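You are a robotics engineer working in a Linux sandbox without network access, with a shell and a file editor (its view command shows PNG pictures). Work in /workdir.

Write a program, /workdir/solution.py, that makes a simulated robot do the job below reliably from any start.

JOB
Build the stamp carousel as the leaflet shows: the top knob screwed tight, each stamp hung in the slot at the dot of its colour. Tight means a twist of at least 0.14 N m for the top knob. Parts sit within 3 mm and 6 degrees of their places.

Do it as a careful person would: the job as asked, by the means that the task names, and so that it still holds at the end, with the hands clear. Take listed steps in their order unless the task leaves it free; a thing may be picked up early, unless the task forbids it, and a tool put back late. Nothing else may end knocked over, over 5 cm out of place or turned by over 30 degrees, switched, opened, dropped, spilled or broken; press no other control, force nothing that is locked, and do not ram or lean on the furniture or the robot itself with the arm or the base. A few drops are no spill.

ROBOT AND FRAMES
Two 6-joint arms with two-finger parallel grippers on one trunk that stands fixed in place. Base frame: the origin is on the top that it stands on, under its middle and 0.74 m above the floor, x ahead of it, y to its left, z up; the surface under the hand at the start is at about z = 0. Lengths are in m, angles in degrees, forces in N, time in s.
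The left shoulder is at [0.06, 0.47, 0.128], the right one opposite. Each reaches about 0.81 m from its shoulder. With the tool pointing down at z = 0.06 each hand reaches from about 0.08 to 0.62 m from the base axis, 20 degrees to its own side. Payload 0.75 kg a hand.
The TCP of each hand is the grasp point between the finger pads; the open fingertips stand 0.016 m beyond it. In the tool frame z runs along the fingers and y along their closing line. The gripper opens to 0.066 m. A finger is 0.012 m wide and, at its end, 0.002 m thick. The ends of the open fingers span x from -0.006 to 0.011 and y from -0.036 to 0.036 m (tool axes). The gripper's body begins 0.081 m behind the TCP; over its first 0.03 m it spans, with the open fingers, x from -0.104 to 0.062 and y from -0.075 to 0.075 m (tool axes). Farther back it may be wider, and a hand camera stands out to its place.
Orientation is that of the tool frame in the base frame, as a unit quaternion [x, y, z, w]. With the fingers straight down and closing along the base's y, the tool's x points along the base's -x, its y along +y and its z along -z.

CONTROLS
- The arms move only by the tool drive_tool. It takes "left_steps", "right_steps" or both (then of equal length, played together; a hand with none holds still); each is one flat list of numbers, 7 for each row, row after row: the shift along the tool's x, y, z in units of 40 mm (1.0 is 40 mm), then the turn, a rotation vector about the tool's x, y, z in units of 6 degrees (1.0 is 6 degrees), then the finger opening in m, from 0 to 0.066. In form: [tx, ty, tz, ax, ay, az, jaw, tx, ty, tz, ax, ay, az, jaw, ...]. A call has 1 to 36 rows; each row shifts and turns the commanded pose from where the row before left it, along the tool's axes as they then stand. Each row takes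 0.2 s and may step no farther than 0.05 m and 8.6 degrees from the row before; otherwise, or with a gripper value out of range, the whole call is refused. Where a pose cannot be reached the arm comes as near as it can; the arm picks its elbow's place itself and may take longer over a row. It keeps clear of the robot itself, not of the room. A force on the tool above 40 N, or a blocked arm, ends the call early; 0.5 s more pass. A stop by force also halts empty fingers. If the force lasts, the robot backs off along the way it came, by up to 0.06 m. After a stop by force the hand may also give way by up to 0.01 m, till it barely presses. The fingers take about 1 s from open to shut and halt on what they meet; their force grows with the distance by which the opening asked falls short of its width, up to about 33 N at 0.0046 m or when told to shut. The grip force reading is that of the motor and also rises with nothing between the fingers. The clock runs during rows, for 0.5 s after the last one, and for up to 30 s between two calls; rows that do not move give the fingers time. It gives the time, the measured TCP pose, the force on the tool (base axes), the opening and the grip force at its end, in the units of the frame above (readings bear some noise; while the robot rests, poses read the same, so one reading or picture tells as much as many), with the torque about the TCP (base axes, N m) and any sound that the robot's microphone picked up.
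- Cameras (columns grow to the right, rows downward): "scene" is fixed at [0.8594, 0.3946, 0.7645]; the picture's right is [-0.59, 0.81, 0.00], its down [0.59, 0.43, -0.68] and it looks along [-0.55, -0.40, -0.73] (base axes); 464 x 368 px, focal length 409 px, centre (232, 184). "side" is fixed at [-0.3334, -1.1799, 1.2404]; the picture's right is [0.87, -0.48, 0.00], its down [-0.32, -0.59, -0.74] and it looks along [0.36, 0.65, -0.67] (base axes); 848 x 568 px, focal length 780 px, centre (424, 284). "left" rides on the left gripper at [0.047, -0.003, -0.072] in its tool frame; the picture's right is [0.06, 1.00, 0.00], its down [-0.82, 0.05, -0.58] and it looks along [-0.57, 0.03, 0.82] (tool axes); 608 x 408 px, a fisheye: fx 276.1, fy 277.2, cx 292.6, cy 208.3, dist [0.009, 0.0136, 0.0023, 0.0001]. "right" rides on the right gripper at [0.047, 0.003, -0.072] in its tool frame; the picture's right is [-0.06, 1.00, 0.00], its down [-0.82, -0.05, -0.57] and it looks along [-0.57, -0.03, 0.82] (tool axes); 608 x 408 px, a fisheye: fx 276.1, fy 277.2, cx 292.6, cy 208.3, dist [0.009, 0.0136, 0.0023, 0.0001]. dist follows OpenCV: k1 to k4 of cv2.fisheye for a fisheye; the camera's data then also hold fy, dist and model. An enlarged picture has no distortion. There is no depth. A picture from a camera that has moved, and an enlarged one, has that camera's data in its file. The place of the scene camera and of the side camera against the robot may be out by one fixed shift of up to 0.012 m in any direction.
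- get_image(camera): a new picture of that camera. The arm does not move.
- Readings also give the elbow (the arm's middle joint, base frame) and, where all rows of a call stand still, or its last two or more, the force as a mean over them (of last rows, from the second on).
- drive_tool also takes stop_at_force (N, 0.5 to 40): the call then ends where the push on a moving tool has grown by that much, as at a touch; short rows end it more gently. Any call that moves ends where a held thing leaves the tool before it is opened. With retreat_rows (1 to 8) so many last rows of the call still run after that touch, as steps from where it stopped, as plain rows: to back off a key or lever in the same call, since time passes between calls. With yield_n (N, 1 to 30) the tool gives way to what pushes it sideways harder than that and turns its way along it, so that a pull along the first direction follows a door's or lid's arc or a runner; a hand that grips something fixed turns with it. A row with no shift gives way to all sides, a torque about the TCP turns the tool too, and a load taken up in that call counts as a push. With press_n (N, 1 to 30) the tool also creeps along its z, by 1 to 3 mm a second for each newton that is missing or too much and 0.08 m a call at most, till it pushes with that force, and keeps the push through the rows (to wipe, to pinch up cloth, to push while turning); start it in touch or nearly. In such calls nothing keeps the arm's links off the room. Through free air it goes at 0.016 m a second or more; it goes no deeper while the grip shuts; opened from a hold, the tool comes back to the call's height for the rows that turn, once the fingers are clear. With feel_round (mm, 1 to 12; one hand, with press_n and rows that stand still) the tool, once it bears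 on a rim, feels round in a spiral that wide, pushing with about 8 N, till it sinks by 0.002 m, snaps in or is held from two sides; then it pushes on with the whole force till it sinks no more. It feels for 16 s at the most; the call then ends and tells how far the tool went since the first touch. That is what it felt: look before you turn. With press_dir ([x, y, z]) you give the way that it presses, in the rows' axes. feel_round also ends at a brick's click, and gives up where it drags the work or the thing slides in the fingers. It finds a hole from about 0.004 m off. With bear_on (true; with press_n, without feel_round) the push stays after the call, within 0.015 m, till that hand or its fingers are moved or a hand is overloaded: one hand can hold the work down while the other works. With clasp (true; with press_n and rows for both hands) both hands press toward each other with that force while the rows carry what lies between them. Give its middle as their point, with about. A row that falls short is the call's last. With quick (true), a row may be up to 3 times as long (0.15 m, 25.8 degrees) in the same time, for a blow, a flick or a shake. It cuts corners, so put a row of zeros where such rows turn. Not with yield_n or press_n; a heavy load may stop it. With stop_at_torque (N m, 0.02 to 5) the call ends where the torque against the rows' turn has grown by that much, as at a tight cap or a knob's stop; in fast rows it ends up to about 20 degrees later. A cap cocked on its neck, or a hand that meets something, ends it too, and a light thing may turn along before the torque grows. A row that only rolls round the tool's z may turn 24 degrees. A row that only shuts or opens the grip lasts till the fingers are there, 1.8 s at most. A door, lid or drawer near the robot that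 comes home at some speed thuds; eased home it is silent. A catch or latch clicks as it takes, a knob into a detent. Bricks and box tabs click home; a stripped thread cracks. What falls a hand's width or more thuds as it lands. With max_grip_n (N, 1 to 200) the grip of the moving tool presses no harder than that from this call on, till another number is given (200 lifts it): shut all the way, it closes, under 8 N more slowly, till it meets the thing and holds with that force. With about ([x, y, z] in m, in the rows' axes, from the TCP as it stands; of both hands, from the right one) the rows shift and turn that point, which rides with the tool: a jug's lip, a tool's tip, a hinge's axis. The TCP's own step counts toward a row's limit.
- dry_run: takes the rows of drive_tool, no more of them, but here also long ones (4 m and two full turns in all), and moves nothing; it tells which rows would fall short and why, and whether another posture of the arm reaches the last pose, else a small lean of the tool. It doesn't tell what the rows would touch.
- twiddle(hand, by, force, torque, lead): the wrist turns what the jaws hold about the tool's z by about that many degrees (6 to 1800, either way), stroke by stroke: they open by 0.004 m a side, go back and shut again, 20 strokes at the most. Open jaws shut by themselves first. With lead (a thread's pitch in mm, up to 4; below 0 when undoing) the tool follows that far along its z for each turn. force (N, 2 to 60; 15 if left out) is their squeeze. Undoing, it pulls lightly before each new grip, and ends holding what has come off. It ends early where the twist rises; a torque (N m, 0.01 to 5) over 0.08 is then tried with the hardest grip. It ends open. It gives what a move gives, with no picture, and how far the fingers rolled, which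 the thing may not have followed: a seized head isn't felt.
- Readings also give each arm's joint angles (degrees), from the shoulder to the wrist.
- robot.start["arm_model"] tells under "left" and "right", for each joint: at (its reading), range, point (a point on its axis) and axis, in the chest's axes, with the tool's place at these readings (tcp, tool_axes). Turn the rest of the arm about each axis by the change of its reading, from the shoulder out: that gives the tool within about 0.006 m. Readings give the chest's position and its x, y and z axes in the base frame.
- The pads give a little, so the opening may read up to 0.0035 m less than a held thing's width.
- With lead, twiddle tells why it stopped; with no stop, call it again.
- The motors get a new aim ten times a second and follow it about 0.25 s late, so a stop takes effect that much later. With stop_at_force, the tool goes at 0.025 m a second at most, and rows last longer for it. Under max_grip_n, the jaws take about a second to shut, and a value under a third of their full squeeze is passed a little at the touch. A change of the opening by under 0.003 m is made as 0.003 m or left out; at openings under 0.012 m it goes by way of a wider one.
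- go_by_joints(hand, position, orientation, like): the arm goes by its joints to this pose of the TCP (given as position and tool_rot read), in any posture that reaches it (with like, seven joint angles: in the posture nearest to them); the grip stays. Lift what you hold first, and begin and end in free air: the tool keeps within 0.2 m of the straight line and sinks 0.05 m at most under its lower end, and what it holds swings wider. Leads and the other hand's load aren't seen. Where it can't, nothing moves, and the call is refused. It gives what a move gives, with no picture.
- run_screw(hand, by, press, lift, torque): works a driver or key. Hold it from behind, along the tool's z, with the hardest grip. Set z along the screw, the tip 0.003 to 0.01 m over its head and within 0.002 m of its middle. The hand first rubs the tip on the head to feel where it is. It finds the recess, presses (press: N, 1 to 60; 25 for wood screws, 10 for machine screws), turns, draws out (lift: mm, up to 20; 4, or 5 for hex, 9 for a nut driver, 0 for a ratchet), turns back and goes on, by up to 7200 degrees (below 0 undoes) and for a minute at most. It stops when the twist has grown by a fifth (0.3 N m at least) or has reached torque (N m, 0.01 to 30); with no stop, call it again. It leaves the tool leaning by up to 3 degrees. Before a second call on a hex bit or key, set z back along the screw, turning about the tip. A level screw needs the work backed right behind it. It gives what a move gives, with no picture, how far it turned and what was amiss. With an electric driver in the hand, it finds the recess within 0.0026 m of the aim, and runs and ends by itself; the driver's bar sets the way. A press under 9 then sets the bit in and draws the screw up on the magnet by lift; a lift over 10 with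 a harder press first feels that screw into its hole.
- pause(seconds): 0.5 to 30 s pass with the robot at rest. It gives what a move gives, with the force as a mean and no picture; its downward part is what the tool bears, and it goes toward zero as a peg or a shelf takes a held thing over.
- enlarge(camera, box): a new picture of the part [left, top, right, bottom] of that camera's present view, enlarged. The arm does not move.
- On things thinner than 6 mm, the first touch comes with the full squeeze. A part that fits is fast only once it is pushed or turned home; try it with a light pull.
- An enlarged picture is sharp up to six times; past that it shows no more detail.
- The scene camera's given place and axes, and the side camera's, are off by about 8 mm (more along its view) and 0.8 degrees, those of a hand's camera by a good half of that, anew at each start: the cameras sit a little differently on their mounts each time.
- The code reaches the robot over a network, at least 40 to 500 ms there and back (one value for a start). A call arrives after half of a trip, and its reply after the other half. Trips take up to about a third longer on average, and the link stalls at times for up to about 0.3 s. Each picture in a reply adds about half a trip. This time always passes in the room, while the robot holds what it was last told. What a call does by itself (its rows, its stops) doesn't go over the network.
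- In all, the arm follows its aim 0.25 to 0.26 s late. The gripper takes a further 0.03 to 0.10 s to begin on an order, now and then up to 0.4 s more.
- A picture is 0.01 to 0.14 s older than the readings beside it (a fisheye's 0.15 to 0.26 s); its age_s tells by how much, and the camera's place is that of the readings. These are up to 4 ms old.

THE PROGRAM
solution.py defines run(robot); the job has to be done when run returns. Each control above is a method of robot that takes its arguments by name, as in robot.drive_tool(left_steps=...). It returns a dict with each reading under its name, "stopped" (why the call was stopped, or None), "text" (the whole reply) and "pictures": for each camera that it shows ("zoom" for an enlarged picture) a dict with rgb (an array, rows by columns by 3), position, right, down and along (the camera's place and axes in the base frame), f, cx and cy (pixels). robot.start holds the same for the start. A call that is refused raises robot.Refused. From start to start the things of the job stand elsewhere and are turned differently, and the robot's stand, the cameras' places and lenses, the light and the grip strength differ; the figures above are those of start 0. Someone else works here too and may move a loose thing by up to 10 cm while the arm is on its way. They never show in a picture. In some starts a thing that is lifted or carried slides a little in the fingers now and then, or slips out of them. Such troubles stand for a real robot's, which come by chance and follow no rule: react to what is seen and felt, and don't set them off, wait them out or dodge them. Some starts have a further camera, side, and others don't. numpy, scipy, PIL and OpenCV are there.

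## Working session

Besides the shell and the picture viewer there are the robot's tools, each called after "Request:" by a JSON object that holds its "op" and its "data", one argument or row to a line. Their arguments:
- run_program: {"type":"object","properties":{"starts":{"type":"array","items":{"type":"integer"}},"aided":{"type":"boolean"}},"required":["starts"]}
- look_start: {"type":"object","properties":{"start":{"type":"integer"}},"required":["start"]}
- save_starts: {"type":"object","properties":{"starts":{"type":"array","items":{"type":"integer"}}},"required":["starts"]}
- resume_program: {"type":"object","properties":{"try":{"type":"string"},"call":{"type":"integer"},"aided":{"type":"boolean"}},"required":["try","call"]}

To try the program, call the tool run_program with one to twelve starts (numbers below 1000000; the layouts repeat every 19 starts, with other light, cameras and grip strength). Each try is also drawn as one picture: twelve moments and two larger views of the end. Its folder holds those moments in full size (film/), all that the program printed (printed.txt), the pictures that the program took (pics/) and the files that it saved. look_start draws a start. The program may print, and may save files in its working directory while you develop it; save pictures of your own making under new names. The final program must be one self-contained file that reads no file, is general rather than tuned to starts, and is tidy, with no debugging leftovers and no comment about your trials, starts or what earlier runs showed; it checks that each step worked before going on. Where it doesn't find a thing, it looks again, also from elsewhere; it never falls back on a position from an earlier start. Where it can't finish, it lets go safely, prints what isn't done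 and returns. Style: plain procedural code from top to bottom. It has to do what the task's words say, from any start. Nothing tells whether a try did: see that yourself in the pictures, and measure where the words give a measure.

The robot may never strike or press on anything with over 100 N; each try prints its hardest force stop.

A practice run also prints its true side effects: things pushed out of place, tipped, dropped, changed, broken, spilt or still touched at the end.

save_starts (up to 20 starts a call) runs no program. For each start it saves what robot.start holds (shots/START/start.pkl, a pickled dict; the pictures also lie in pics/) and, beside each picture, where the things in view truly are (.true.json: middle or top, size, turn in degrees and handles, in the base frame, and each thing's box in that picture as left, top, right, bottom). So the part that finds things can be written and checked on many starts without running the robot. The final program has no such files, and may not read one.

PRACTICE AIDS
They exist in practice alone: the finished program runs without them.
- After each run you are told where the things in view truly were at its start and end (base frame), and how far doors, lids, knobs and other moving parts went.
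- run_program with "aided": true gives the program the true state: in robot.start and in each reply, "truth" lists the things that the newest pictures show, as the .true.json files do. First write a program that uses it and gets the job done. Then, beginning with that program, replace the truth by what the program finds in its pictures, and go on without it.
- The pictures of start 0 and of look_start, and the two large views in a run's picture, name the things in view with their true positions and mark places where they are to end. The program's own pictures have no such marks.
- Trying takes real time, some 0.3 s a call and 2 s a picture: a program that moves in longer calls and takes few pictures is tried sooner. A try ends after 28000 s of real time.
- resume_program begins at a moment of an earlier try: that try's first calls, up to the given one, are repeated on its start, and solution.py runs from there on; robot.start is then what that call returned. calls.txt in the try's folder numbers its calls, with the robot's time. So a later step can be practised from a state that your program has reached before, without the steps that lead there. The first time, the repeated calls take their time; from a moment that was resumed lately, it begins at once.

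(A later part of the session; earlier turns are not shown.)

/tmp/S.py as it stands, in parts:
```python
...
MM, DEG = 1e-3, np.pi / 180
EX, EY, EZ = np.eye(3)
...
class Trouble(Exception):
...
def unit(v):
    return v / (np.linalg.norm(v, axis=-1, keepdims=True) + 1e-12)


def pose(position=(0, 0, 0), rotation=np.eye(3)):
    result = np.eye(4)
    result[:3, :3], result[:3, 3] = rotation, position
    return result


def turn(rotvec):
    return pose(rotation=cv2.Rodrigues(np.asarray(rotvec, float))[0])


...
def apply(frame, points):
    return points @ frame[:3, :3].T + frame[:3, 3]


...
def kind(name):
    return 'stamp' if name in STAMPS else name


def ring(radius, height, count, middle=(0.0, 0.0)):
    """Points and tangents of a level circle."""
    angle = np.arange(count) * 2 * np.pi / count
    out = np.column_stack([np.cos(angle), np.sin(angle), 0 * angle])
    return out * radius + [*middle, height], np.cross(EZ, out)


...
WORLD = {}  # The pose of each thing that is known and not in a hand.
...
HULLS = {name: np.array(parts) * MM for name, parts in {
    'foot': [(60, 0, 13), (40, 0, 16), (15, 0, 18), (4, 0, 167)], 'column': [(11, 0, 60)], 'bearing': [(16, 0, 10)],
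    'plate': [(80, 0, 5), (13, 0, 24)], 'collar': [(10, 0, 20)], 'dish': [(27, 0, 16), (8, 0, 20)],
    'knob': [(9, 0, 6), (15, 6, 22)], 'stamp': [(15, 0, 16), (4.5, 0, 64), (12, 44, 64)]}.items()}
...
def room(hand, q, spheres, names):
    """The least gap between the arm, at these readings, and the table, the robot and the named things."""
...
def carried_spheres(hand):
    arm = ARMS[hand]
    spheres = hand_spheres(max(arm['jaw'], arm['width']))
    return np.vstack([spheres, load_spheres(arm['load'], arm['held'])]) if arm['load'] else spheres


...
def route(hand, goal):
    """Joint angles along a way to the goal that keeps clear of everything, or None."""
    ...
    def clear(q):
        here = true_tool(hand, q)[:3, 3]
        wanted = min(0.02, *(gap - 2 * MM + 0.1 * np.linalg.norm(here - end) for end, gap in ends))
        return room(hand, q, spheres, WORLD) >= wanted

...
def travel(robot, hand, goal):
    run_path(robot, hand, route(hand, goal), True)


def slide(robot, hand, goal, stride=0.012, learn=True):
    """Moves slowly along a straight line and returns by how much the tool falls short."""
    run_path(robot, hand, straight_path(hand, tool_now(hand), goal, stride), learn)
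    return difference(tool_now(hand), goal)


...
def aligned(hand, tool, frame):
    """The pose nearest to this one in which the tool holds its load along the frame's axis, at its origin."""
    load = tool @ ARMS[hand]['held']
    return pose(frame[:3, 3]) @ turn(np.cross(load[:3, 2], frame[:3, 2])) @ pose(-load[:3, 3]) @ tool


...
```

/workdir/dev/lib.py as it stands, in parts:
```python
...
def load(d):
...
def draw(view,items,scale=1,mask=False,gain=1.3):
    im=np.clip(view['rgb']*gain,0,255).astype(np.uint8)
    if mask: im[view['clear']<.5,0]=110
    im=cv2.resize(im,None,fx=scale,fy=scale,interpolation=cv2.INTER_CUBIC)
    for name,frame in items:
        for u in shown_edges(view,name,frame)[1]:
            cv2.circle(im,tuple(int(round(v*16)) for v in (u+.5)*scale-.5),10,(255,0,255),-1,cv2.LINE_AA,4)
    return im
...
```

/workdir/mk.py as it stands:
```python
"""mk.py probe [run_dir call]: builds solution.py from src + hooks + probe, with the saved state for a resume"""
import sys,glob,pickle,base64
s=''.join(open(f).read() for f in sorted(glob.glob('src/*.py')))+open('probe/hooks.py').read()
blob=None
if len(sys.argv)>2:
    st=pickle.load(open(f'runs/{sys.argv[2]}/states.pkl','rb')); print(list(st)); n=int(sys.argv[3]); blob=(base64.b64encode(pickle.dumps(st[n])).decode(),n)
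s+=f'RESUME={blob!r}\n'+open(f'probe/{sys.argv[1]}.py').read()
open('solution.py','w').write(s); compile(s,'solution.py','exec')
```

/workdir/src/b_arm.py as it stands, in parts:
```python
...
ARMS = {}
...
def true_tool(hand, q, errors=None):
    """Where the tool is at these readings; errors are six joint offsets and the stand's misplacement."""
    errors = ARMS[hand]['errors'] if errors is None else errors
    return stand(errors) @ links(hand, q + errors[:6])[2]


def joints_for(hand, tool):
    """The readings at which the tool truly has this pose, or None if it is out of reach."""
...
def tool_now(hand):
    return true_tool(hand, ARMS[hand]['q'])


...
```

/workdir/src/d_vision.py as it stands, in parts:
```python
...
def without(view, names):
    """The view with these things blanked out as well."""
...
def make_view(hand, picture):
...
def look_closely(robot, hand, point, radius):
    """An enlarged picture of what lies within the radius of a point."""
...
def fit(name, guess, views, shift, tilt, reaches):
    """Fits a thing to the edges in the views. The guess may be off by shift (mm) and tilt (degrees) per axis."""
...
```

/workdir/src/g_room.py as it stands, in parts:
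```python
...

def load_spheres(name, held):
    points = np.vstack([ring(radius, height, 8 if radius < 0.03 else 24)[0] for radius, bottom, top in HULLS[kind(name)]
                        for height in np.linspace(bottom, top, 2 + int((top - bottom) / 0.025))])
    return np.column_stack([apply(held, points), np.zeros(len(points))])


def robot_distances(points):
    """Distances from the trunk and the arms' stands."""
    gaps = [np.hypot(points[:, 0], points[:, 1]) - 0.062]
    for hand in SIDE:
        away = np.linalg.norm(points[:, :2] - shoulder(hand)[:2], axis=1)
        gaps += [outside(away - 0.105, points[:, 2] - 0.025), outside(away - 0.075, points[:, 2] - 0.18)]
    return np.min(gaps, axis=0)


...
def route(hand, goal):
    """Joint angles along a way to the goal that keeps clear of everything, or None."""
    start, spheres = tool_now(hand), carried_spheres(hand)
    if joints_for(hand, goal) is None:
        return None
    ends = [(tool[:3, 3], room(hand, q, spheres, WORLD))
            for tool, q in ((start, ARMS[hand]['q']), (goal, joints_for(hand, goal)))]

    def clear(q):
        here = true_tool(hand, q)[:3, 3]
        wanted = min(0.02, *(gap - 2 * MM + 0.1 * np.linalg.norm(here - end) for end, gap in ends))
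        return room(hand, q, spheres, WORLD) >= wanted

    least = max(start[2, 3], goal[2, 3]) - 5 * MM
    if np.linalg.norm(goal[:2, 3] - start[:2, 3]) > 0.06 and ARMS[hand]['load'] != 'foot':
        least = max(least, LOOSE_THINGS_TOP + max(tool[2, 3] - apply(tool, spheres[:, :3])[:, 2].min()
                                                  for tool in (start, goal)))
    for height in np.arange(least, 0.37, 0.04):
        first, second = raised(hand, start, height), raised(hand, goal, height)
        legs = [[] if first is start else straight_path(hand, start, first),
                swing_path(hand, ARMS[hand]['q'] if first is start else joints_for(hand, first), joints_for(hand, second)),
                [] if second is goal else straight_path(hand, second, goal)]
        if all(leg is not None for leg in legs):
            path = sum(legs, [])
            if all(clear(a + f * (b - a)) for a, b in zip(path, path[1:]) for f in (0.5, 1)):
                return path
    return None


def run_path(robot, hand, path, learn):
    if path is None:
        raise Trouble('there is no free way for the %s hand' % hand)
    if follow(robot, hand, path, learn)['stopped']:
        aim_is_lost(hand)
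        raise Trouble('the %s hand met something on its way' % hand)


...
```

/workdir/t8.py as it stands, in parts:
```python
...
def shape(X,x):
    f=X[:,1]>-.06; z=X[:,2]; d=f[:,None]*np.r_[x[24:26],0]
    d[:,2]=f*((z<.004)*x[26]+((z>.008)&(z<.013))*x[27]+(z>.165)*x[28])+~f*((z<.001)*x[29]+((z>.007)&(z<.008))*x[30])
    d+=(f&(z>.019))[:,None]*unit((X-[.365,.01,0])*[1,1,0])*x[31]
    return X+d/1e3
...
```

```bash
cd /workdir && cat src/j_plan.py src/k_handle.py src/l_steps.py; cat dev/lib.py dev/ed.py
```

```text
# ---------------------------------------------------------------- choosing grips

# Where the pads take each thing: height on its axis, radius there, and how far the fingertips reach past (mm).
# A stamp is taken by its head, or by its neck where it lies in a tight corner.
GRIPS = {part: np.array(grip) * MM for part, grip in {
    'foot': (150, 4, 8), 'column': (56, 11, 7), 'bearing': (6, 16, 5), 'plate': (16, 13, 7), 'collar': (12, 10, 7),
    'dish': (10, 27, 7), 'knob': (12, 15, 8), 'stamp': (55, 12, 7), 'neck': (29, 4.5, 4.5)}.items()}
SLIGHT_LEANS = np.array([0, -15, 15, -28, 28, -42, 42]) * DEG
STEEP_LEANS = np.array([-55, 55, -70, 70, -90, 90, -107, 107, -125, 125, -138, 138]) * DEG
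EITHER_WAY_UP = ('column', 'bearing', 'collar')
STAND_OFF, LIFT, SLOT_RUN = 0.06, EZ * 0.025, 0.036


def hold(part, lean):
    """The thing's pose in the tool's frame when the fingers come at it leaning by this much from its axis."""
    height, _, depth = GRIPS[part]
    if part != 'neck':
        to_end = height if abs(lean) < 90 * DEG else SECTIONS[part][:, 1].max() - height
        depth = min(depth, (to_end - 0.8 * MM - 5 * MM * abs(np.sin(lean))) / max(abs(np.cos(lean)), 0.5))
    across = 0.0 if part == 'knob' and lean == 0 else 0.0038
    return pose((across, 0, 0.016 - depth)) @ turn(-EY * (np.pi + lean)) @ pose(-EZ * height)


def opening_for(part):
    return min(OPEN, 2 * GRIPS[part][1] + (0.012 if part == 'neck' else 0.016))


def flipped(name, frame):
    return frame @ pose(EZ * SECTIONS[name][:, 1].max()) @ turn(EX * np.pi)


def best_pose(hand, name, part, frame, held, shifts=(LIFT,), penalty=lambda tool: 0):
    """The cost and the pose of the tool that holds the thing at the frame most easily, in any spin about its axis.

    The tool must also be able to back off, and to take the thing along each of the shifts."""
    spheres, names = hand_spheres(opening_for(part)), [other for other in WORLD if other != name]
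    options = []
    for spin in np.arange(0, 360, 10) * DEG + np.arctan2(frame[2, 1], frame[2, 0]):
        tool = frame @ turn(EZ * spin) @ inverse(held)
        if abs(tool[2, 1]) < 0.52 and tool[2, 2] < -0.3 and joints_for(hand, tool) is not None:
            stops = [tool @ pose(-EZ * STAND_OFF * f) for f in (0, 0.3, 1)] + [pose(shift) @ tool for shift in shifts]
            qs = [joints_for(hand, stop) for stop in stops]
            if all(q is not None for q in qs):
                options.append((max(strain(q) for q in qs) + 6 * tool[2, 1] ** 2 + penalty(tool), tool, qs))
    best = np.inf, None
    for cost, tool, qs in sorted(options, key=lambda option: option[0]):
        if cost < best[0] and room(hand, qs[0], spheres, names) > 0.3 * MM:
            points = np.vstack([apply(true_tool(hand, q), spheres[:, :3]) for q in qs[:2]])
            gaps = np.minimum(distances(points, [other for other in names if other not in BOARDS]), robot_distances(points))
            gap = (gaps - np.tile(spheres[:, 3], 2)).min()
            cost += max(0, 1 - gap / 0.012) ** 2
            if cost < best[0] and gap > 2 * MM and all(room(hand, q, spheres, names) > 1.5 * MM for q in qs[1:]):
                best = cost, tool
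    return best


def fitting_pose(hand, name, held):
    """The cost and the pose of the tool that holds the part in its place."""
    place = place_of(name)
    if name in STAMPS:
        outward = place[:3, 0]
        return best_pose(hand, name, 'stamp', place, held, [EZ * 0.008, EZ * 0.008 + outward * SLOT_RUN],
                         lambda tool: 0.5 * (tool[:3, 1] @ outward) ** 2)
    return best_pose(hand, name, name, place, held, [EZ * (ROD_TIP + 0.025 - place[2, 3])])


def free_spots(name):
    """A few roomy spots on the table or a board, well apart, where the thing can be put down."""
    radius = HULLS[kind(name)][:, 0].max()
    spots = np.array([(x, y, 0) for x in np.arange(0.14, 0.52, 0.015) for y in np.arange(-0.5, 0.51, 0.015)])
    names = [other for other in WORLD if other != name and other not in BOARDS]
    gaps = np.min([distances(spots + EZ * z, names) for z in (0.005, 0.05, 0.1)] + [robot_distances(spots) - 0.03], 0) - radius
    borders = np.array([off_board(spot) for spot in spots])
    reaches = np.hypot(spots[:, 0] - shoulder('left')[0], np.abs(spots[:, 1]) - shoulder('left')[1])
    merits = np.minimum(gaps, 0.08) + np.minimum(np.abs(borders), 0.05) - 0.3 * np.abs(reaches - 0.36)
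    result = []
    for k in np.argsort(-merits):
        if gaps[k] > 0.03 and abs(borders[k]) > radius + 0.02 and all(np.linalg.norm(spots[k] - s) > 0.12 for s in result):
            result.append(spots[k] + EZ * BOARD_TOP * (borders[k] < 0))
    return result[:10]


def lying_at(name, spot, heading):
    return resting(name, pose(spot) @ turn(EZ * heading) @ turn(EY * np.pi / 2)
                   @ pose(-EZ * SECTIONS[kind(name)][:, 1].max() / 2), spot[2])


def ways_to_hold(name, frame):
    """The cost and tool pose of each grip (hand, part, lean) that works on the thing at the frame."""
    hands = [hand for hand in SIDE if np.linalg.norm(frame[:3, 3] - shoulder(hand)) < 0.72]
    grips = [(hand, kind(name), lean) for hand in hands for lean in (*SLIGHT_LEANS, *STEEP_LEANS)]
    if name in STAMPS and abs(frame[2, 2]) < 0.5:
        grips += [(hand, 'neck', lean * DEG) for hand in hands for lean in (-90, 90, -107, 107)]
    ways = {grip: best_pose(grip[0], name, grip[1], frame, hold(*grip[1:])) for grip in grips}
    return {grip: way for grip, way in ways.items() if way[1] is not None}


def cheapest(first, second):
    """The cost and the grip of the easiest carry between two sets of ways."""
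    return min(((first[grip][0] + second[grip][0] + 0.3 * np.sin(grip[2]) ** 2 + 0.5 * (grip[1] == 'neck'), grip)
                for grip in first if grip in second), default=(np.inf, None))


def next_carry(name):
    """The next carry on the way to the part's place: its grip, the tool's pose for it, and the pose in which the
    part has to be put down for a new grip (None if this grip will do)."""
    goal = {(hand, kind(name), lean): fitting_pose(hand, name, hold(kind(name), lean))
            for hand in SIDE for lean in SLIGHT_LEANS[:1 if name == 'knob' else None]}
    onward = [(0.0, None, {grip: way for grip, way in goal.items() if way[1] is not None})]
    if not onward[0][2]:
        raise Trouble('no hand reaches the place of the ' + name)
    starts = [WORLD[name]] + ([flipped(name, WORLD[name])] if name in EITHER_WAY_UP else [])
    starts = [(frame, ways_to_hold(name, frame)) for frame in starts]
    for stage in ('upright', 'lying', None):
        cost, frame, ways, grip, rest = min(
            ((further + carry[0], frame, ways, carry[1], rest) for frame, ways in starts
             for further, rest, there in onward for carry in [cheapest(ways, there)]), key=lambda option: option[0])
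        if cost < (2.5 if stage == 'upright' else 3.5 if stage else np.inf):
            WORLD[name] = frame
            return grip, ways[grip][1], rest
        rests = []
        if stage == 'upright':
            spots = free_spots(name)
            rests = [pose(spot) for spot in spots]
        elif stage == 'lying' and name != 'plate':
            near = sorted(spots, key=lambda spot: np.linalg.norm(spot - WORLD[name][:3, 3]))[:4]
            rests = [lying_at(name, spot, heading) for spot in near for heading in np.arange(8) * 45 * DEG]
        for rest in rests:
            ways = ways_to_hold(name, rest)
            onward.append((1.2 + min(further + cheapest(ways, there)[0] for further, _, there in onward), rest, ways))
    raise Trouble('there is no way to take the ' + name)


# ---------------------------------------------------------------- taking and setting down

def look_at(robot, hand, name, frame):
    if name in ('foot', 'plate'):
        return look(robot, hand)
    radius, height = SECTIONS[kind(name)].max(0)
    return look_closely(robot, hand, middle(name, frame), 1.15 * np.hypot(radius, height / 2) + 0.008)


def follow_thing(robot, hand, name, tool):
    """Looks at the thing again and returns the tool's pose, moved along with it."""
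    before = WORLD[name]
    merit, frame = refine(name, before, [look_at(robot, hand, name, before)], 8)
    if merit < 0.35:
        del WORLD[name]
        raise Trouble('the %s is not where it was' % name)
    WORLD[name] = frame
    if np.linalg.norm(middle(name, frame) - middle(name, before)) > 0.01 or frame[:3, 2] @ before[:3, 2] < 0.96:
        raise Trouble('the %s lies otherwise than it seemed' % name)
    centre = pose(middle(name, before))
    return pose(middle(name, frame)) @ turn(np.cross(before[:3, 2], frame[:3, 2])) @ inverse(centre) @ tool


def still_held(hand):
    arm = ARMS[hand]
    return abs(arm['width'] + 2 * MM - 2 * GRIPS[arm['part']][1]) < 4 * MM


def check_load(robot, hand):
    """Measures how the thing sits in the fingers."""
    arm = ARMS[hand]
    name = arm['load']
    if not still_held(hand):
        raise Trouble('the %s is not in the fingers' % name)
    views = [dict(look_at(robot, hand, name, frame_of(name)), camera=arm['mount'])]
    pads = pose(apply(arm['held'], EZ * GRIPS[arm['part']][0]))
    starts = [arm['held']] + [pose(-0.005 * arm['held'][:3, 2] * slid) @ pads @ turn(EY * tipped * DEG) @ inverse(pads)
                              @ arm['held'] for slid, tipped in ((1, 0), (0, 8), (0, -8))]
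    held = max((fit(name, start, views, (4, 0.7, 4), (1.5, 8, 1.5), (3, 2, 1.2, 0.7, 0.5)) for start in starts),
               key=lambda frame: evidence(name, frame, views))
    if edge_support(views[0], name, held)[0] < 0.35:
        raise Trouble('the %s sits badly in the fingers' % name)
    arm['held'] = held


def grasp(robot, name, grip, tool):
    hand, part, _ = grip
    arm = ARMS[hand]
    park(robot, other_hand(hand))
    arm['jaw'] = opening_for(part)
    travel(robot, hand, tool @ pose(-EZ * STAND_OFF))
    tool = follow_thing(robot, hand, name, tool)
    slide(robot, hand, tool @ pose(-EZ * 0.024))
    tool = follow_thing(robot, hand, name, tool)
    slide(robot, hand, tool @ pose(-EZ * 0.008))
    settle(robot, hand, tool, 1.5 * MM)
    set_jaw(robot, hand, 0.0)
    arm.update(load=name, part=part, held=inverse(tool_now(hand)) @ WORLD.pop(name))
    if not still_held(hand):
        let_go(robot, hand)
        raise Trouble('the fingers missed the ' + name)


def let_go(robot, hand):
    """Opens the fingers and backs off."""
    arm = ARMS[hand]
    WORLD[arm['load']] = frame_of(arm['load'])
    arm['load'] = None
    set_jaw(robot, hand, opening_for(arm['part']))
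    slide(robot, hand, tool_now(hand) @ pose(-EZ * STAND_OFF), 0.025)


def aligned(hand, tool, frame):
    """The pose nearest to this one in which the tool holds its load along the frame's axis, at its origin."""
    load = tool @ ARMS[hand]['held']
    return pose(frame[:3, 3]) @ turn(np.cross(load[:3, 2], frame[:3, 2])) @ pose(-load[:3, 3]) @ tool


def put_down(robot, hand, rest):
    arm = ARMS[hand]
    tool = best_pose(hand, arm['load'], arm['part'], rest, arm['held'])[1]
    if tool is None:
        raise Trouble('the %s cannot be put down in this grip' % arm['load'])
    travel(robot, hand, pose(LIFT) @ tool)
    check_load(robot, hand)
    tool = aligned(hand, tool, rest)
    slide(robot, hand, pose(EZ * 0.005) @ tool)
    slide(robot, hand, pose(-EZ * 0.7 * MM) @ tool, learn=False)
    let_go(robot, hand)


def bring(robot, name):
    """Takes the part, by as many new grips as it needs, and returns the hand that holds it ready."""
    for _ in range(5):
        grip, tool, rest = next_carry(name)
        hand = grip[0]
        grasp(robot, name, grip, tool)
        slide(robot, hand, pose(LIFT) @ tool_now(hand))
        check_load(robot, hand)
        if rest is None:
            return hand
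        put_down(robot, hand, rest)
    raise Trouble('the %s does not come into a good grip' % name)


# ---------------------------------------------------------------- the steps of the leaflet

def spot_cost(spot):
    """How ill a spot suits the carousel: both hands should reach it, with room all round for hanging stamps."""
    names = [name for name in WORLD if name != 'foot' and name not in FITTED and name not in BOARDS]
    way = np.linspace(WORLD['foot'][:3, 3], spot, 12)
    gaps = np.minimum(distances(way + EZ * 0.01, names) - 0.01, [off_board(point) for point in way])
    around = min(distances(spot + np.outer([0.02, 0.06, 0.1], EZ), names))
    right, left = (np.linalg.norm((spot - shoulder(hand))[:2]) for hand in ('right', 'left'))
    shortfalls = np.array([0.125 - around, 0.235 - np.linalg.norm(spot), right - 0.455, 0.5 * (left - 0.57)])
    return np.inf if gaps.min() < min(gaps[0], 0.07) else np.linalg.norm(np.maximum(shortfalls, 0))


def set_foot(robot):
    """Slides the foot, with most of its weight taken, to where both hands can work on it."""
    spots = [np.array([x, y, 0]) for x in np.arange(0.18, 0.36, 0.005) for y in np.arange(-0.12, 0.08, 0.005)]
    spot = min(spots, key=lambda spot: spot_cost(spot) + 0.01 * np.linalg.norm(spot - WORLD['foot'][:3, 3]))
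    if spot_cost(WORLD['foot'][:3, 3]) <= spot_cost(spot) + 0.012:
        return
    ways = ways_to_hold('foot', WORLD['foot'])
    grip = cheapest(ways, ways_to_hold('foot', pose(spot)))[1]
    if grip is None:
        raise Trouble('there is no way to take the foot')
    hand = grip[0]
    grasp(robot, 'foot', grip, ways[grip][1])
    start = tool_now(hand)
    end = pose(spot - frame_of('foot')[:3, 3]) @ start
    for tool in (pose(EZ * 0.016) @ start, pose(EZ * 0.016) @ end, end):
        slide(robot, hand, tool, 0.008, learn=False)
    let_go(robot, hand)
    move_carousel(WORLD['foot'][:3, 3])
    check_carousel(robot, hand)


def find_rod(robot, hand, over):
    """Looks at the rod's tip from both sides of the load and returns where it is."""
    name = ARMS[hand]['load']
    aside = unit(over[:3, 1] * [1, 1, 0]) * (HULLS[name][:, 0].max() + 0.018)
    views = []
    for tool in sorted((pose(aside) @ over, pose(-aside) @ over),
                       key=lambda tool: np.linalg.norm(tool[:3, 3] - tool_now(hand)[:3, 3])):
        if joints_for(hand, tool) is not None:
            travel(robot, hand, tool)
            views.append(without(look_closely(robot, hand, apply(WORLD['foot'], EZ * 0.16), 0.018), [name]))
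    frame = fit('tip', WORLD['foot'], views, (3, 3, 1), 0.01, (3, 2, 1.2, 0.7, 0.4, 0.3))
    if quality('tip', frame, views) < 0.5:
        raise Trouble('the rod cannot be seen')
    move_carousel(frame[:3, 3])
    return apply(frame, EZ * ROD_TIP)


def hover_over_rod(robot, hand):
    """Brings the load over the rod, and returns the tool's pose there and the rod's tip."""
    arm = ARMS[hand]
    tool = fitting_pose(hand, arm['load'], arm['held'])[1]
    if tool is None:
        raise Trouble('the %s cannot be fitted in this grip' % arm['load'])
    tip = pose(find_rod(robot, hand, aligned(hand, tool, pose(apply(WORLD['foot'], EZ * (ROD_TIP + 0.02))))))
    slide(robot, hand, pose(EZ * 0.016) @ aligned(hand, tool, tip), 0.025)
    check_load(robot, hand)
    slide(robot, hand, pose(EZ * 0.008) @ aligned(hand, tool, tip))
    return tool, tip


def catch_rod(robot, hand, tool, tip):
    """Lowers the load until its bore takes the rod; where it sits on the tip, it is tried again a little aside."""
    for aside in [np.zeros(3)] * 2 + list(ring(1.2 * MM, 0, 7)[0][[0, 3, 6, 2, 5, 1, 4]]):
        settle(robot, hand, pose(aside + EZ * 0.003) @ aligned(hand, tool, tip), 0.8 * MM)
        slide(robot, hand, pose(aside - EZ * 0.007) @ aligned(hand, tool, tip), 0.004, learn=False)
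        check_load(robot, hand)
        if frame_of(ARMS[hand]['load'])[2, 3] < tip[2, 3] - 0.0032:
            return
        slide(robot, hand, pose(aside + EZ * 0.007) @ aligned(hand, tool, tip), learn=False)
    raise Trouble('the %s does not go over the rod' % ARMS[hand]['load'])


def thread_on(robot, name):
    """Slips a part over the rod and lowers it onto the one below."""
    hand = bring(robot, name)
    tool, tip = hover_over_rod(robot, hand)
    catch_rod(robot, hand, tool, tip)
    slide(robot, hand, pose(EZ * (SEATS[name] - ROD_TIP)) @ aligned(hand, tool, tip), learn=False)
    let_go(robot, hand)
    FITTED.append(name)
    if name == 'plate':
        WORLD[name] = level(WORLD[name], SEATS[name])
    move_carousel(WORLD['foot'][:3, 3])
    check_carousel(robot, hand)


def hang(robot, name):
    """Slides a stamp's neck into the slot at its dot."""
    hand = bring(robot, name)
    arm = ARMS[hand]
    tool = fitting_pose(hand, name, arm['held'])[1]
    if tool is None:
        raise Trouble('the %s stamp cannot be hung in this grip' % name)
    travel(robot, hand, pose(EZ * 0.008 + place_of(name)[:3, 0] * SLOT_RUN) @ tool)
    for run_in, rise in ((0.028, 0.007), (0.02, 0.007), (0.01, 0.006), (0, 0.005), (0, -0.001)):
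        if run_in in (0.028, 0.02) or rise < 0:
            check_load(robot, hand)
            seen = check_carousel(robot, hand)[1]
            place = pose(EZ * (seen[2, 3] - SEATS['plate'])) @ place_of(name)
        slide(robot, hand, pose(EZ * rise + place[:3, 0] * run_in) @ aligned(hand, tool, place), learn=run_in >= 0.02)
    let_go(robot, hand)
    FITTED.append(name)
    move_carousel(WORLD['foot'][:3, 3])


import sys,pickle,glob,time,importlib,types
import numpy as np, cv2
sys.path.insert(0,'/workdir')
from mont import mont
np.set_printoptions(precision=2,suppress=True,linewidth=200)
src=''.join(open(f).read() for f in sorted(glob.glob('/workdir/src/*.py')))
open('/tmp/S.py','w').write(src); sys.path.insert(0,'/tmp')
import S
from S import *
def load(d):
    L=pickle.load(open(d+'/log.pkl','rb')); ARMS.clear(); views=[]; fingers={}; truth={}
    for l in L:
        h=l['hand']
        if h not in ARMS: ARMS[h]=dict(errors=np.zeros(12),given_mount=l['given'],mount=l['given'],load=None)
        ARMS[h].update(q=l['q'],width=l['w']); v=make_view(h,l['pic']); v['truth']=l['truth']
        for t in l['truth'] or []: truth[t['name']+(str(t['centre']) if t['name']=='round stamp' else '')]=t
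        if l['kind']=='fingers': fingers[h]=v
        else: views.append(v)
    return views,fingers,list(truth.values())
def draw(view,items,scale=1,mask=False,gain=1.3):
    im=np.clip(view['rgb']*gain,0,255).astype(np.uint8)
    if mask: im[view['clear']<.5,0]=110
    im=cv2.resize(im,None,fx=scale,fy=scale,interpolation=cv2.INTER_CUBIC)
    for name,frame in items:
        for u in shown_edges(view,name,frame)[1]:
            cv2.circle(im,tuple(int(round(v*16)) for v in (u+.5)*scale-.5),10,(255,0,255),-1,cv2.LINE_AA,4)
    return im
def loadcal(d):
    V,F,T=load(d); C=pickle.load(open(d+'/cal.pkl','rb'))
    for h in SIDE: ARMS[h]['errors'],ARMS[h]['mount']=C[h]
    for v in V: place_camera(v)
    return V,T
def kindof(t): return {'round stamp':'stamp','carousel parts board':'parts board','stamp board':'stamp board'}.get(t['name'],t['name'].split()[-1])
def trueframe(t):
    k=kindof(t); R=Rotation.from_euler('xz',[t['tilt'],t['yaw']],degrees=True).as_matrix()
    if k in BOARDS or k=='leaflet': return pose((*t['centre'][:2],0))@turn(EZ*(t['yaw']+90)*DEG)
    return pose(t['centre'],R)@pose(-EZ*t['size'][2]/2)
def crop(view,name,frame,half=30,scale=4,plain=False):
    u=np.clip(project(view,middle(name,frame)[None])[0].astype(int),half,np.array(view['rgb'].shape[1::-1])-half)
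    return draw(view,[] if plain else [(name,frame)],scale)[(u[1]-half)*scale:(u[1]+half)*scale,(u[0]-half)*scale:(u[0]+half)*scale]
def sub(f,a,b):
    f='/workdir/src/'+f; s=open(f).read(); assert s.count(a)==1,(f,a,s.count(a)); open(f,'w').write(s.replace(a,b))
def cut(f,a,b,new):
    f='/workdir/src/'+f; s=open(f).read(); i=s.index(a); j=s.index(b,i+1) if b else len(s); open(f,'w').write(s[:i]+new+s[j:])
```

```bash
cd /workdir && cat runs/016_start34/log.txt; ls runs/016_start34 runs/016_start34/pics; cat mont.py; cat > t40.py <<'E'
from dev.lib import *
d=sys.argv[1]; V=pickle.load(open(f'runs/{d}/views.pkl','rb'))
ims=[]
for k in sys.argv[2:]:
    r=V[int(k)]; h=r['hand']; ARMS[h]=r['arm']; WORLD.clear(); WORLD.update(r['world']); v=make_view(h,r['pic'])
    print(k,r['call'],h,r['arm']['load'],r['pic']['rgb'].shape)
    if r['arm']['load']: v=without(v,[r['arm']['load']])
    ims.append(draw(v,[('tip',WORLD['foot'])],mask=True))
cv2.imwrite('/tmp/a.png',np.hstack([cv2.resize(i,(i.shape[1]*500//i.shape[0],500)) for i in ims])[...,::-1])
E
python t40.py 016_start34 -3 -2 -1
```

```text
108 ===== plate t=0
108  carry plate ('left', 'plate') lean -15 from [327 238 22] [-0.00 0.00 1.00] rest None
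110   refine plate q 0.82 [0.2 0.5 -0.4] [-0.1 0.2 -0.0]
111   slide l [324 242 58] short [-1.1 0.0 0.2][-0.0 -0.0 0.1] [-1 2 1] w42.0 g0
112   refine plate q 0.80 [0.2 -0.1 -0.1] [0.1 -0.0 -0.0]
113   slide l [327 239 43] short [-0.7 0.8 -1.2][0.1 0.1 0.3] [2 -0 5] w42.0 g0
114   slide l [328 237 35] short [-0.3 0.5 -0.6][0.1 0.0 0.3] [0 -1 4] w42.0 g0
115   jaw 0 [2 -0 6] w24.0 g32
116   slide l [328 237 60] short [0.7 -0.9 1.2][-0.5 -0.2 -0.1] [0 -0 -8] w24.0 g33
117   load plate [0.5 -0.1 0.1][0.1 0.1 -0.1] sup 0.80
121 Trouble('the rod cannot be seen')
runs/016_start34:
calls.txt
film
film.png
log.txt
pics
printed.txt
solution.py
states.pkl
views.pkl

runs/016_start34/pics:
138_left.json
138_left.png
140_left.json
140_left.png
146_left.json
146_left.png
148_zoom.json
148_zoom.png
151_zoom.json
151_zoom.png
import sys
from PIL import Image
def mont(files,out,cols=2,w=None):
    ims=[Image.open(f).convert('RGB') if isinstance(f,str) else Image.fromarray(f) for f in files]
    if w: ims=[i.resize((w,int(i.height*w/i.width)),Image.LANCZOS) for i in ims]
    cw=max(i.width for i in ims); ch=max(i.height for i in ims)
    W=Image.new('RGB',(cw*min(cols,len(ims)),ch*((len(ims)+cols-1)//cols)))
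    for k,i in enumerate(ims): W.paste(i,((k%cols)*cw,(k//cols)*ch))
    W.save(out)
if __name__=='__main__':
    mont(sys.argv[4:],sys.argv[1],int(sys.argv[2]),int(sys.argv[3]))
-3 117 left plate (408, 608, 3)
-2 119 left plate (608, 608, 3)
-1 121 left plate (608, 608, 3)
```

View /tmp/a.png

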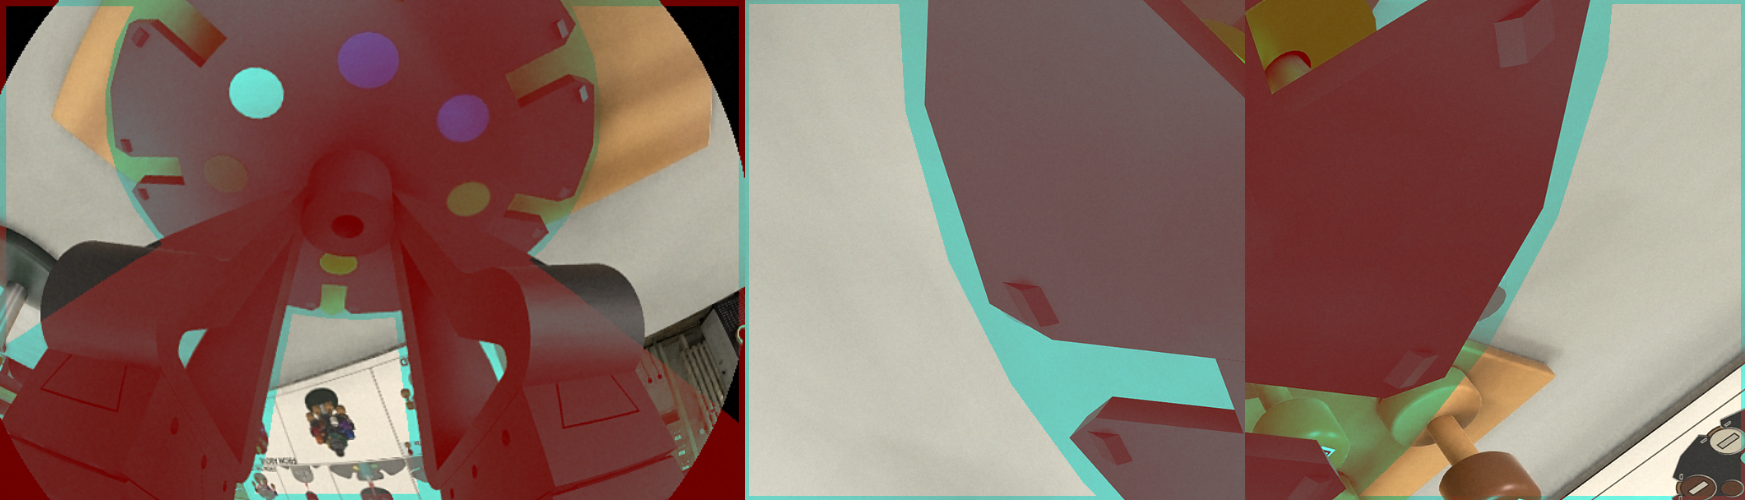

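```bash
cd /workdir && cat > /tmp/e.py <<'E'
from dev.ed import *
sub('l_steps.py',"""    aside = unit(over[:3, 1] * [1, 1, 0]) * (HULLS[name][:, 0].max() + 0.018)
    views = []
    for tool in sorted((pose(aside) @ over, pose(-aside) @ over),
""","""    aside = unit(over[:3, 1] * [1, 1, 0]) * (HULLS[name][:, 0].max() + 0.018)
    lower = EZ * (0.045 if name == 'plate' else 0)
    views = []
    for tool in sorted((pose(aside - lower) @ over, pose(-aside - lower) @ over),
""")
sub('l_steps.py',"""    slide(robot, hand, pose(EZ * 0.016) @ aligned(hand, tool, tip), 0.025)
""","""    travel(robot, hand, pose(EZ * 0.016) @ aligned(hand, tool, tip))
""")
E
PYTHONPATH=. python /tmp/e.py && python mk.py p2 014_start34 108
```

```text
[38, 54, 77, 108]
```

Request:
{"op": "resume_program", "data": {
  "try": "014_start34",
  "call": 108,
  "aided": true
}}

```text
start 34: the program ran to its end; ended at 286 s after 13 calls; force stops 0; side effects: sc plate is still touched; picture: runs/017_start34/film.png
truly, at the start (base frame, m): carousel foot middle [0.365, 0.01, 0.083], turned -90.0 degrees; chrome column middle [0.41, 0.385, 0.038], turned 35.0 degrees; brass bearing middle [0.334, 0.351, 0.013], turned -93.0 degrees; slotted plate middle [0.333, 0.238, 0.02], turned -93.0 degrees; teal collar middle [0.274, 0.355, 0.018], turned -93.0 degrees; clip dish middle [0.441, -0.352, 0.018], turned -9.0 degrees; round stamp middle [0.4, -0.2, 0.04], turned -90.0 degrees; round stamp middle [0.283, -0.249, 0.04], turned -146.0 degrees; round stamp middle [0.375, -0.316, 0.04], turned 34.0 degrees; round stamp middle [0.32, -0.142, 0.04], turned -90.0 degrees; round stamp middle [0.295, -0.314, 0.04], turned -17.0 degrees; round stamp middle [0.4, -0.258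, 0.04], turned -90.0 degrees; round stamp middle [0.32, -0.2, 0.04], turned -90.0 degrees; round stamp middle [0.4, -0.142, 0.04], turned -90.0 degrees; top knob middle [0.33, -0.411, 0.019], turned 134.0 degrees; stamp board middle [0.355, -0.27, 0.004], turned -90.0 degrees
truly, at the end (base frame, m): carousel foot middle [0.129, -0.063, 0.095], turned -82.0 degrees; chrome column middle [0.155, -0.057, 0.076], turned -1.0 degrees; brass bearing middle [0.127, -0.064, 0.096], turned -96.0 degrees; slotted plate middle [0.133, -0.067, 0.15], turned -125.0 degrees; teal collar middle [0.274, 0.355, 0.018], turned -93.0 degrees; clip dish middle [0.441, -0.352, 0.018], turned -9.0 degrees; round stamp middle [0.4, -0.2, 0.04], turned -90.0 degrees; round stamp middle [0.283, -0.249, 0.04], turned -146.0 degrees; round stamp middle [0.375, -0.316, 0.04], turned 34.0 degrees; round stamp middle [0.32, -0.142, 0.04], turned -90.0 degrees; round stamp middle [0.295, -0.314, 0.04], turned -17.0 degrees; round stamp middle [0.4, -0.258, 0.04], turned -90.0 degrees; round stamp middle [0.32, -0.2, 0.04], turned -90.0 degrees; round stamp middle [0.4, -0.142, 0.04], turned -90.0 degrees; top knob middle [0.33, -0.411, 0.019], turned 134.0 degrees; stamp board middle [0.355, -0.27, 0.004], turned -90.0 degrees
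Trouble('the rod cannot be seen')
```

```bash
cd /workdir && cat runs/017_start34/log.txt; tail -15 runs/017_start34/calls.txt; python t40.py 017_start34 -2 -1
```

```text
108 ===== plate t=0
108  carry plate ('left', 'plate') lean -15 from [327 238 22] [-0.00 0.00 1.00] rest None
110   refine plate q 0.82 [0.2 0.5 -0.3] [-0.1 0.2 -0.0]
111   slide l [324 242 59] short [-0.7 1.2 -0.3][0.2 0.2 -0.5] [2 0 4] w42.0 g0
112   refine plate q 0.80 [0.3 -0.0 -0.2] [0.1 -0.0 -0.0]
113   slide l [327 239 43] short [-0.5 1.2 -1.2][0.3 0.2 0.2] [1 -1 5] w42.0 g0
114   slide l [328 237 35] short [-0.6 -0.6 0.1][-0.2 -0.0 0.3] [-0 -1 4] w42.0 g0
115   jaw 0 [1 -0 6] w24.0 g32
116   slide l [329 238 60] short [0.0 -1.1 0.7][-0.4 -0.2 -0.2] [1 -1 -8] w24.0 g33
117   load plate [0.7 0.7 0.2][-0.0 -0.0 -0.2] sup 0.80
121 Trouble('the rod cannot be seen')
107 255.3 s drive_tool
108 257.4 s drive_tool
109 264.5 s drive_tool
110 264.9 s get_image
111 267.6 s drive_tool
112 268.1 s get_image
113 270.3 s drive_tool
114 272.0 s drive_tool
115 273.9 s drive_tool
116 276.1 s drive_tool
117 276.5 s get_image
118 281.7 s drive_tool
119 282.1 s enlarge
120 285.3 s drive_tool
121 285.8 s enlarge
-2 119 left plate (608, 608, 3)
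-1 121 left plate (608, 608, 3)
```

View /workdir/runs/017_start34/film.png

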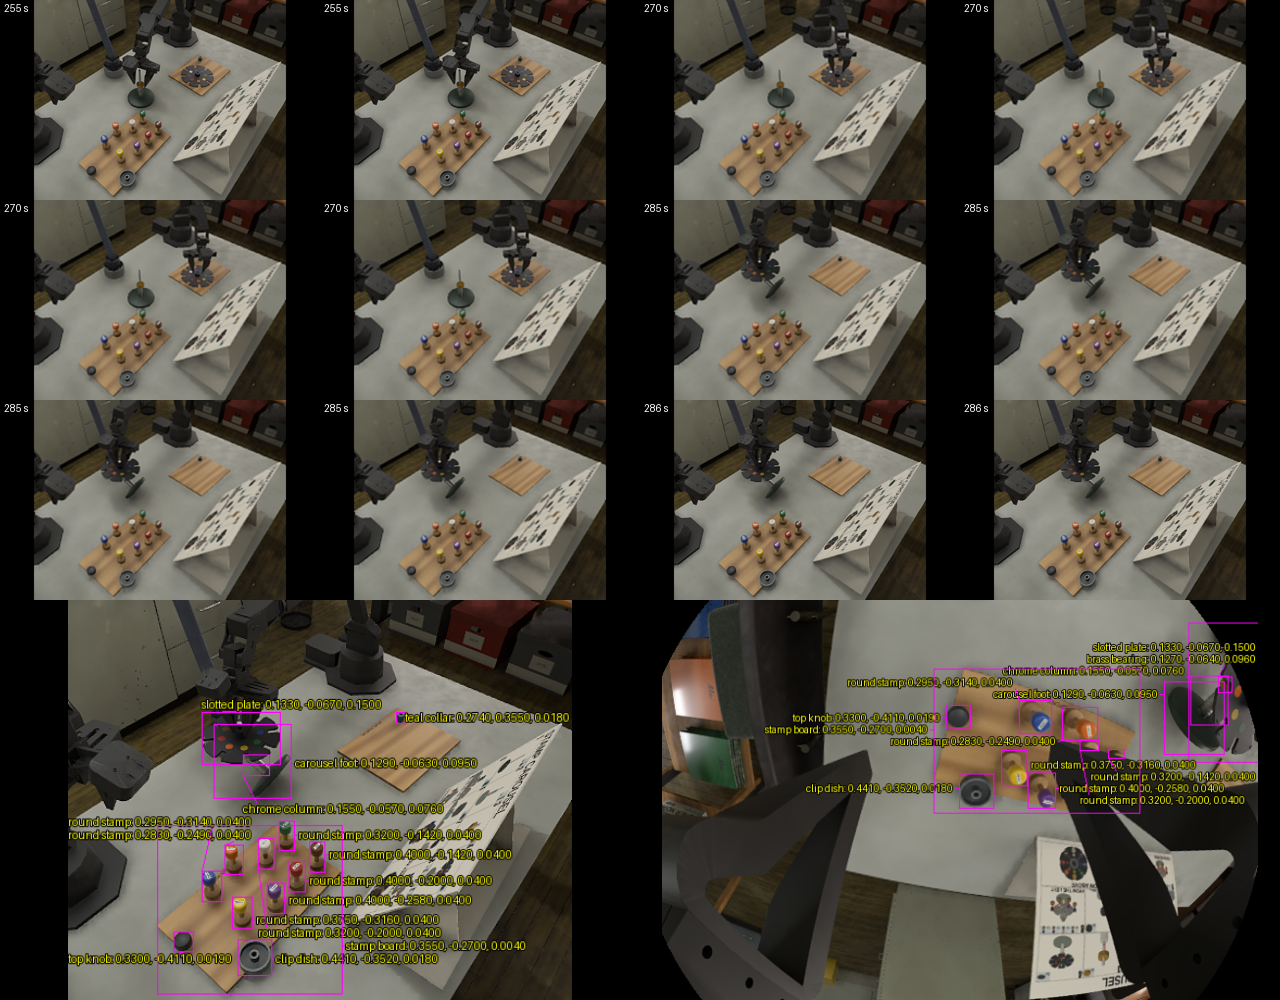

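```bash
cd /workdir && cat > /tmp/e.py <<'E'
from dev.ed import *
cut('g_room.py',"def load_spheres(","def robot_distances(",'''def load_spheres(name, held):
    points = np.vstack([ring(r, height, max(8, int(r / 0.002)))[0] for radius, bottom, top in HULLS[kind(name)]
                        for r in np.arange(radius, 0.003, -0.013)
                        for height in np.linspace(bottom, top, 2 + int((top - bottom) / 0.015))])
    return np.column_stack([apply(held, points), np.zeros(len(points))])


''')
E
PYTHONPATH=. python /tmp/e.py && python mk.py p2 014_start34 108
```

```text
[38, 54, 77, 108]
```

Request:
{"op": "resume_program", "data": {
  "try": "014_start34",
  "call": 108,
  "aided": true
}}

```text
start 34: the program ran to its end; ended at 286 s after 13 calls; force stops 0; side effects: sc plate is still touched; picture: runs/018_start34/film.png
truly, at the start (base frame, m): carousel foot middle [0.365, 0.01, 0.083], turned -90.0 degrees; chrome column middle [0.41, 0.385, 0.038], turned 35.0 degrees; brass bearing middle [0.334, 0.351, 0.013], turned -93.0 degrees; slotted plate middle [0.333, 0.238, 0.02], turned -93.0 degrees; teal collar middle [0.274, 0.355, 0.018], turned -93.0 degrees; clip dish middle [0.441, -0.352, 0.018], turned -9.0 degrees; round stamp middle [0.4, -0.2, 0.04], turned -90.0 degrees; round stamp middle [0.283, -0.249, 0.04], turned -146.0 degrees; round stamp middle [0.375, -0.316, 0.04], turned 34.0 degrees; round stamp middle [0.32, -0.142, 0.04], turned -90.0 degrees; round stamp middle [0.295, -0.314, 0.04], turned -17.0 degrees; round stamp middle [0.4, -0.258, 0.04], turned -90.0 degrees; round stamp middle [0.32, -0.2, 0.04], turned -90.0 degrees; round stamp middle [0.4, -0.142, 0.04], turned -90.0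 degrees; top knob middle [0.33, -0.411, 0.019], turned 134.0 degrees; stamp board middle [0.355, -0.27, 0.004], turned -90.0 degrees
truly, at the end (base frame, m): carousel foot middle [0.129, -0.064, 0.095], turned -81.0 degrees; chrome column middle [0.155, -0.057, 0.076], turned 0.0 degrees; brass bearing middle [0.127, -0.064, 0.096], turned -95.0 degrees; slotted plate middle [0.132, -0.067, 0.151], turned -125.0 degrees; teal collar middle [0.274, 0.355, 0.018], turned -93.0 degrees; clip dish middle [0.441, -0.352, 0.018], turned -9.0 degrees; round stamp middle [0.4, -0.2, 0.04], turned -90.0 degrees; round stamp middle [0.283, -0.249, 0.04], turned -146.0 degrees; round stamp middle [0.375, -0.316, 0.04], turned 34.0 degrees; round stamp middle [0.32, -0.142, 0.04], turned -90.0 degrees; round stamp middle [0.295, -0.314, 0.04], turned -17.0 degrees; round stamp middle [0.4, -0.258, 0.04], turned -90.0 degrees; round stamp middle [0.32, -0.2, 0.04], turned -90.0 degrees; round stamp middle [0.4, -0.142, 0.04], turned -90.0 degrees; top knob middle [0.33, -0.411, 0.019], turned 134.0 degrees; stamp board middle [0.355, -0.27, 0.004], turned -90.0 degrees
Trouble('the rod cannot be seen')
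```

```bash
cd /workdir && cat runs/018_start34/log.txt
```

```text
108 ===== plate t=0
108  carry plate ('left', 'plate') lean -15 from [327 238 22] [-0.00 0.00 1.00] rest None
110   refine plate q 0.82 [0.1 0.5 -0.4] [-0.1 0.2 -0.0]
111   slide l [323 242 58] short [-1.6 0.5 -0.7][-0.0 -0.0 0.1] [1 -0 4] w42.0 g0
112   refine plate q 0.81 [0.3 -0.1 -0.1] [0.1 -0.0 0.0]
113   slide l [327 239 43] short [-0.9 0.1 -0.9][0.1 0.0 0.2] [1 0 4] w42.0 g0
114   slide l [328 237 35] short [-0.5 -0.2 -0.3][0.1 0.0 0.2] [0 -1 4] w42.0 g0
115   jaw 0 [-0 -0 5] w24.0 g33
116   slide l [329 237 60] short [1.4 -1.4 1.8][-0.2 0.1 -0.0] [2 -1 -8] w24.0 g33
117   load plate [0.6 0.3 0.0][0.1 0.1 -0.0] sup 0.80
121 Trouble('the rod cannot be seen')
```

```bash
cd /workdir && cat > t41.py <<'E'
from dev.lib import *
V=pickle.load(open(f'runs/018_start34/views.pkl','rb'))
r=V[-2]; h=r['hand']; ARMS[h]=r['arm']; WORLD.update(r['world']); print(list(WORLD)); print(WORLD['foot'][:3,3])
goal=true_tool(h,V[-1]['arm']['q']); print(tool_now(h)[:3,3],goal[:3,3])
p=route(h,goal); sp=carried_spheres(h); print(len(sp))
for q in p: print(true_tool(h,q)[:3,3]/MM, room(h,q,sp,WORLD)/MM)
E
python t41.py; python t40.py 018_start34 -2 -1
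```

```text
['leaflet', 'parts board', 'stamp board', 'dish', 'knob', 'collar', 'blue', 'green', 'purple', 'red', 'yellow', 'orange', 'white', 'brown', 'foot', 'column', 'bearing']
[ 0.21 -0.05  0.  ]
[ 0.31 -0.02  0.17] [ 0.13 -0.07  0.17]
521
[304.46 -25.53 168.03] 9.273658668546295
[289.36 -31.93 167.78] 1.263294929917536
[265.89 -40.86 167.45] 1.1879373277099103
[236.65 -50.33 167.11] -3.6029292291738297
[205.06 -58.6  166.84] -3.4048795607841624
[175.04 -64.64 166.68] 1.4237489912903074
[150.39 -68.33 166.6 ] -6.0541086307057315
[134.23 -70.13 166.58] -21.993505391827018
[128.62 -70.64 166.58] -27.472363656401356
-2 119 left plate (608, 608, 3)
-1 121 left plate (608, 608, 3)
```

View /tmp/a.png

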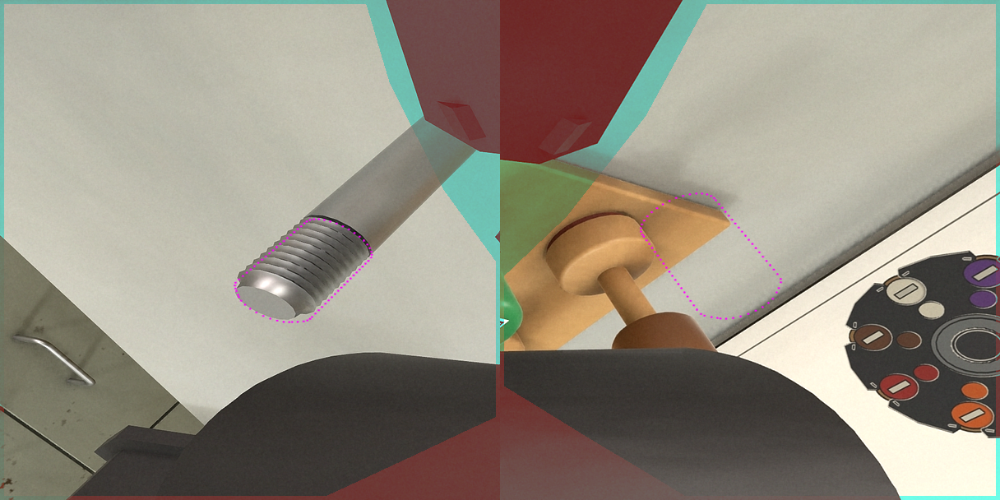

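```bash
cd /workdir && cat > /tmp/e.py <<'E'
from dev.ed import *
cut('g_room.py',"    def clear(q):","    least = max(",'''    if ends[1][1] < 0:
        return None

    def clear(q):
        here = true_tool(hand, q)[:3, 3]
        wanted = min(0.02, *(min(gap + 0.7 * away, max(gap, 0) + 0.1 * away) - 2 * MM
                             for end, gap in ends for away in [np.linalg.norm(here - end)]))
        return room(hand, q, spheres, WORLD) >= wanted

''')
cut('l_steps.py',"    lower = EZ * (0.045","    frame = fit('tip'",'''    lower = EZ * (0.045 if name == 'plate' else 0)
    views = []
    for side in sorted((aside, -aside), key=lambda side: side @ (over - tool_now(hand))[:3, 3]):
        paths = (route(hand, pose(apply(turn(EZ * angle * DEG), side) - lower) @ over) for angle in (0, 30, -30, 55, -55))
        path = next((path for path in paths if path), None)
        if path:
            run_path(robot, hand, path, True)
            views.append(without(look_closely(robot, hand, apply(WORLD['foot'], EZ * 0.16), 0.018), [name]))
''')
sub('g_room.py',"""            for tool, q in ((start, ARMS[hand]['q']), (goal, joints_for(hand, goal)))]

    if ends""","""            for tool, q in ((start, ARMS[hand]['q']), (goal, joints_for(hand, goal)))]
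    if ends""")
E
PYTHONPATH=. python /tmp/e.py && python mk.py p2 014_start34 108
```

```text
[38, 54, 77, 108]
```

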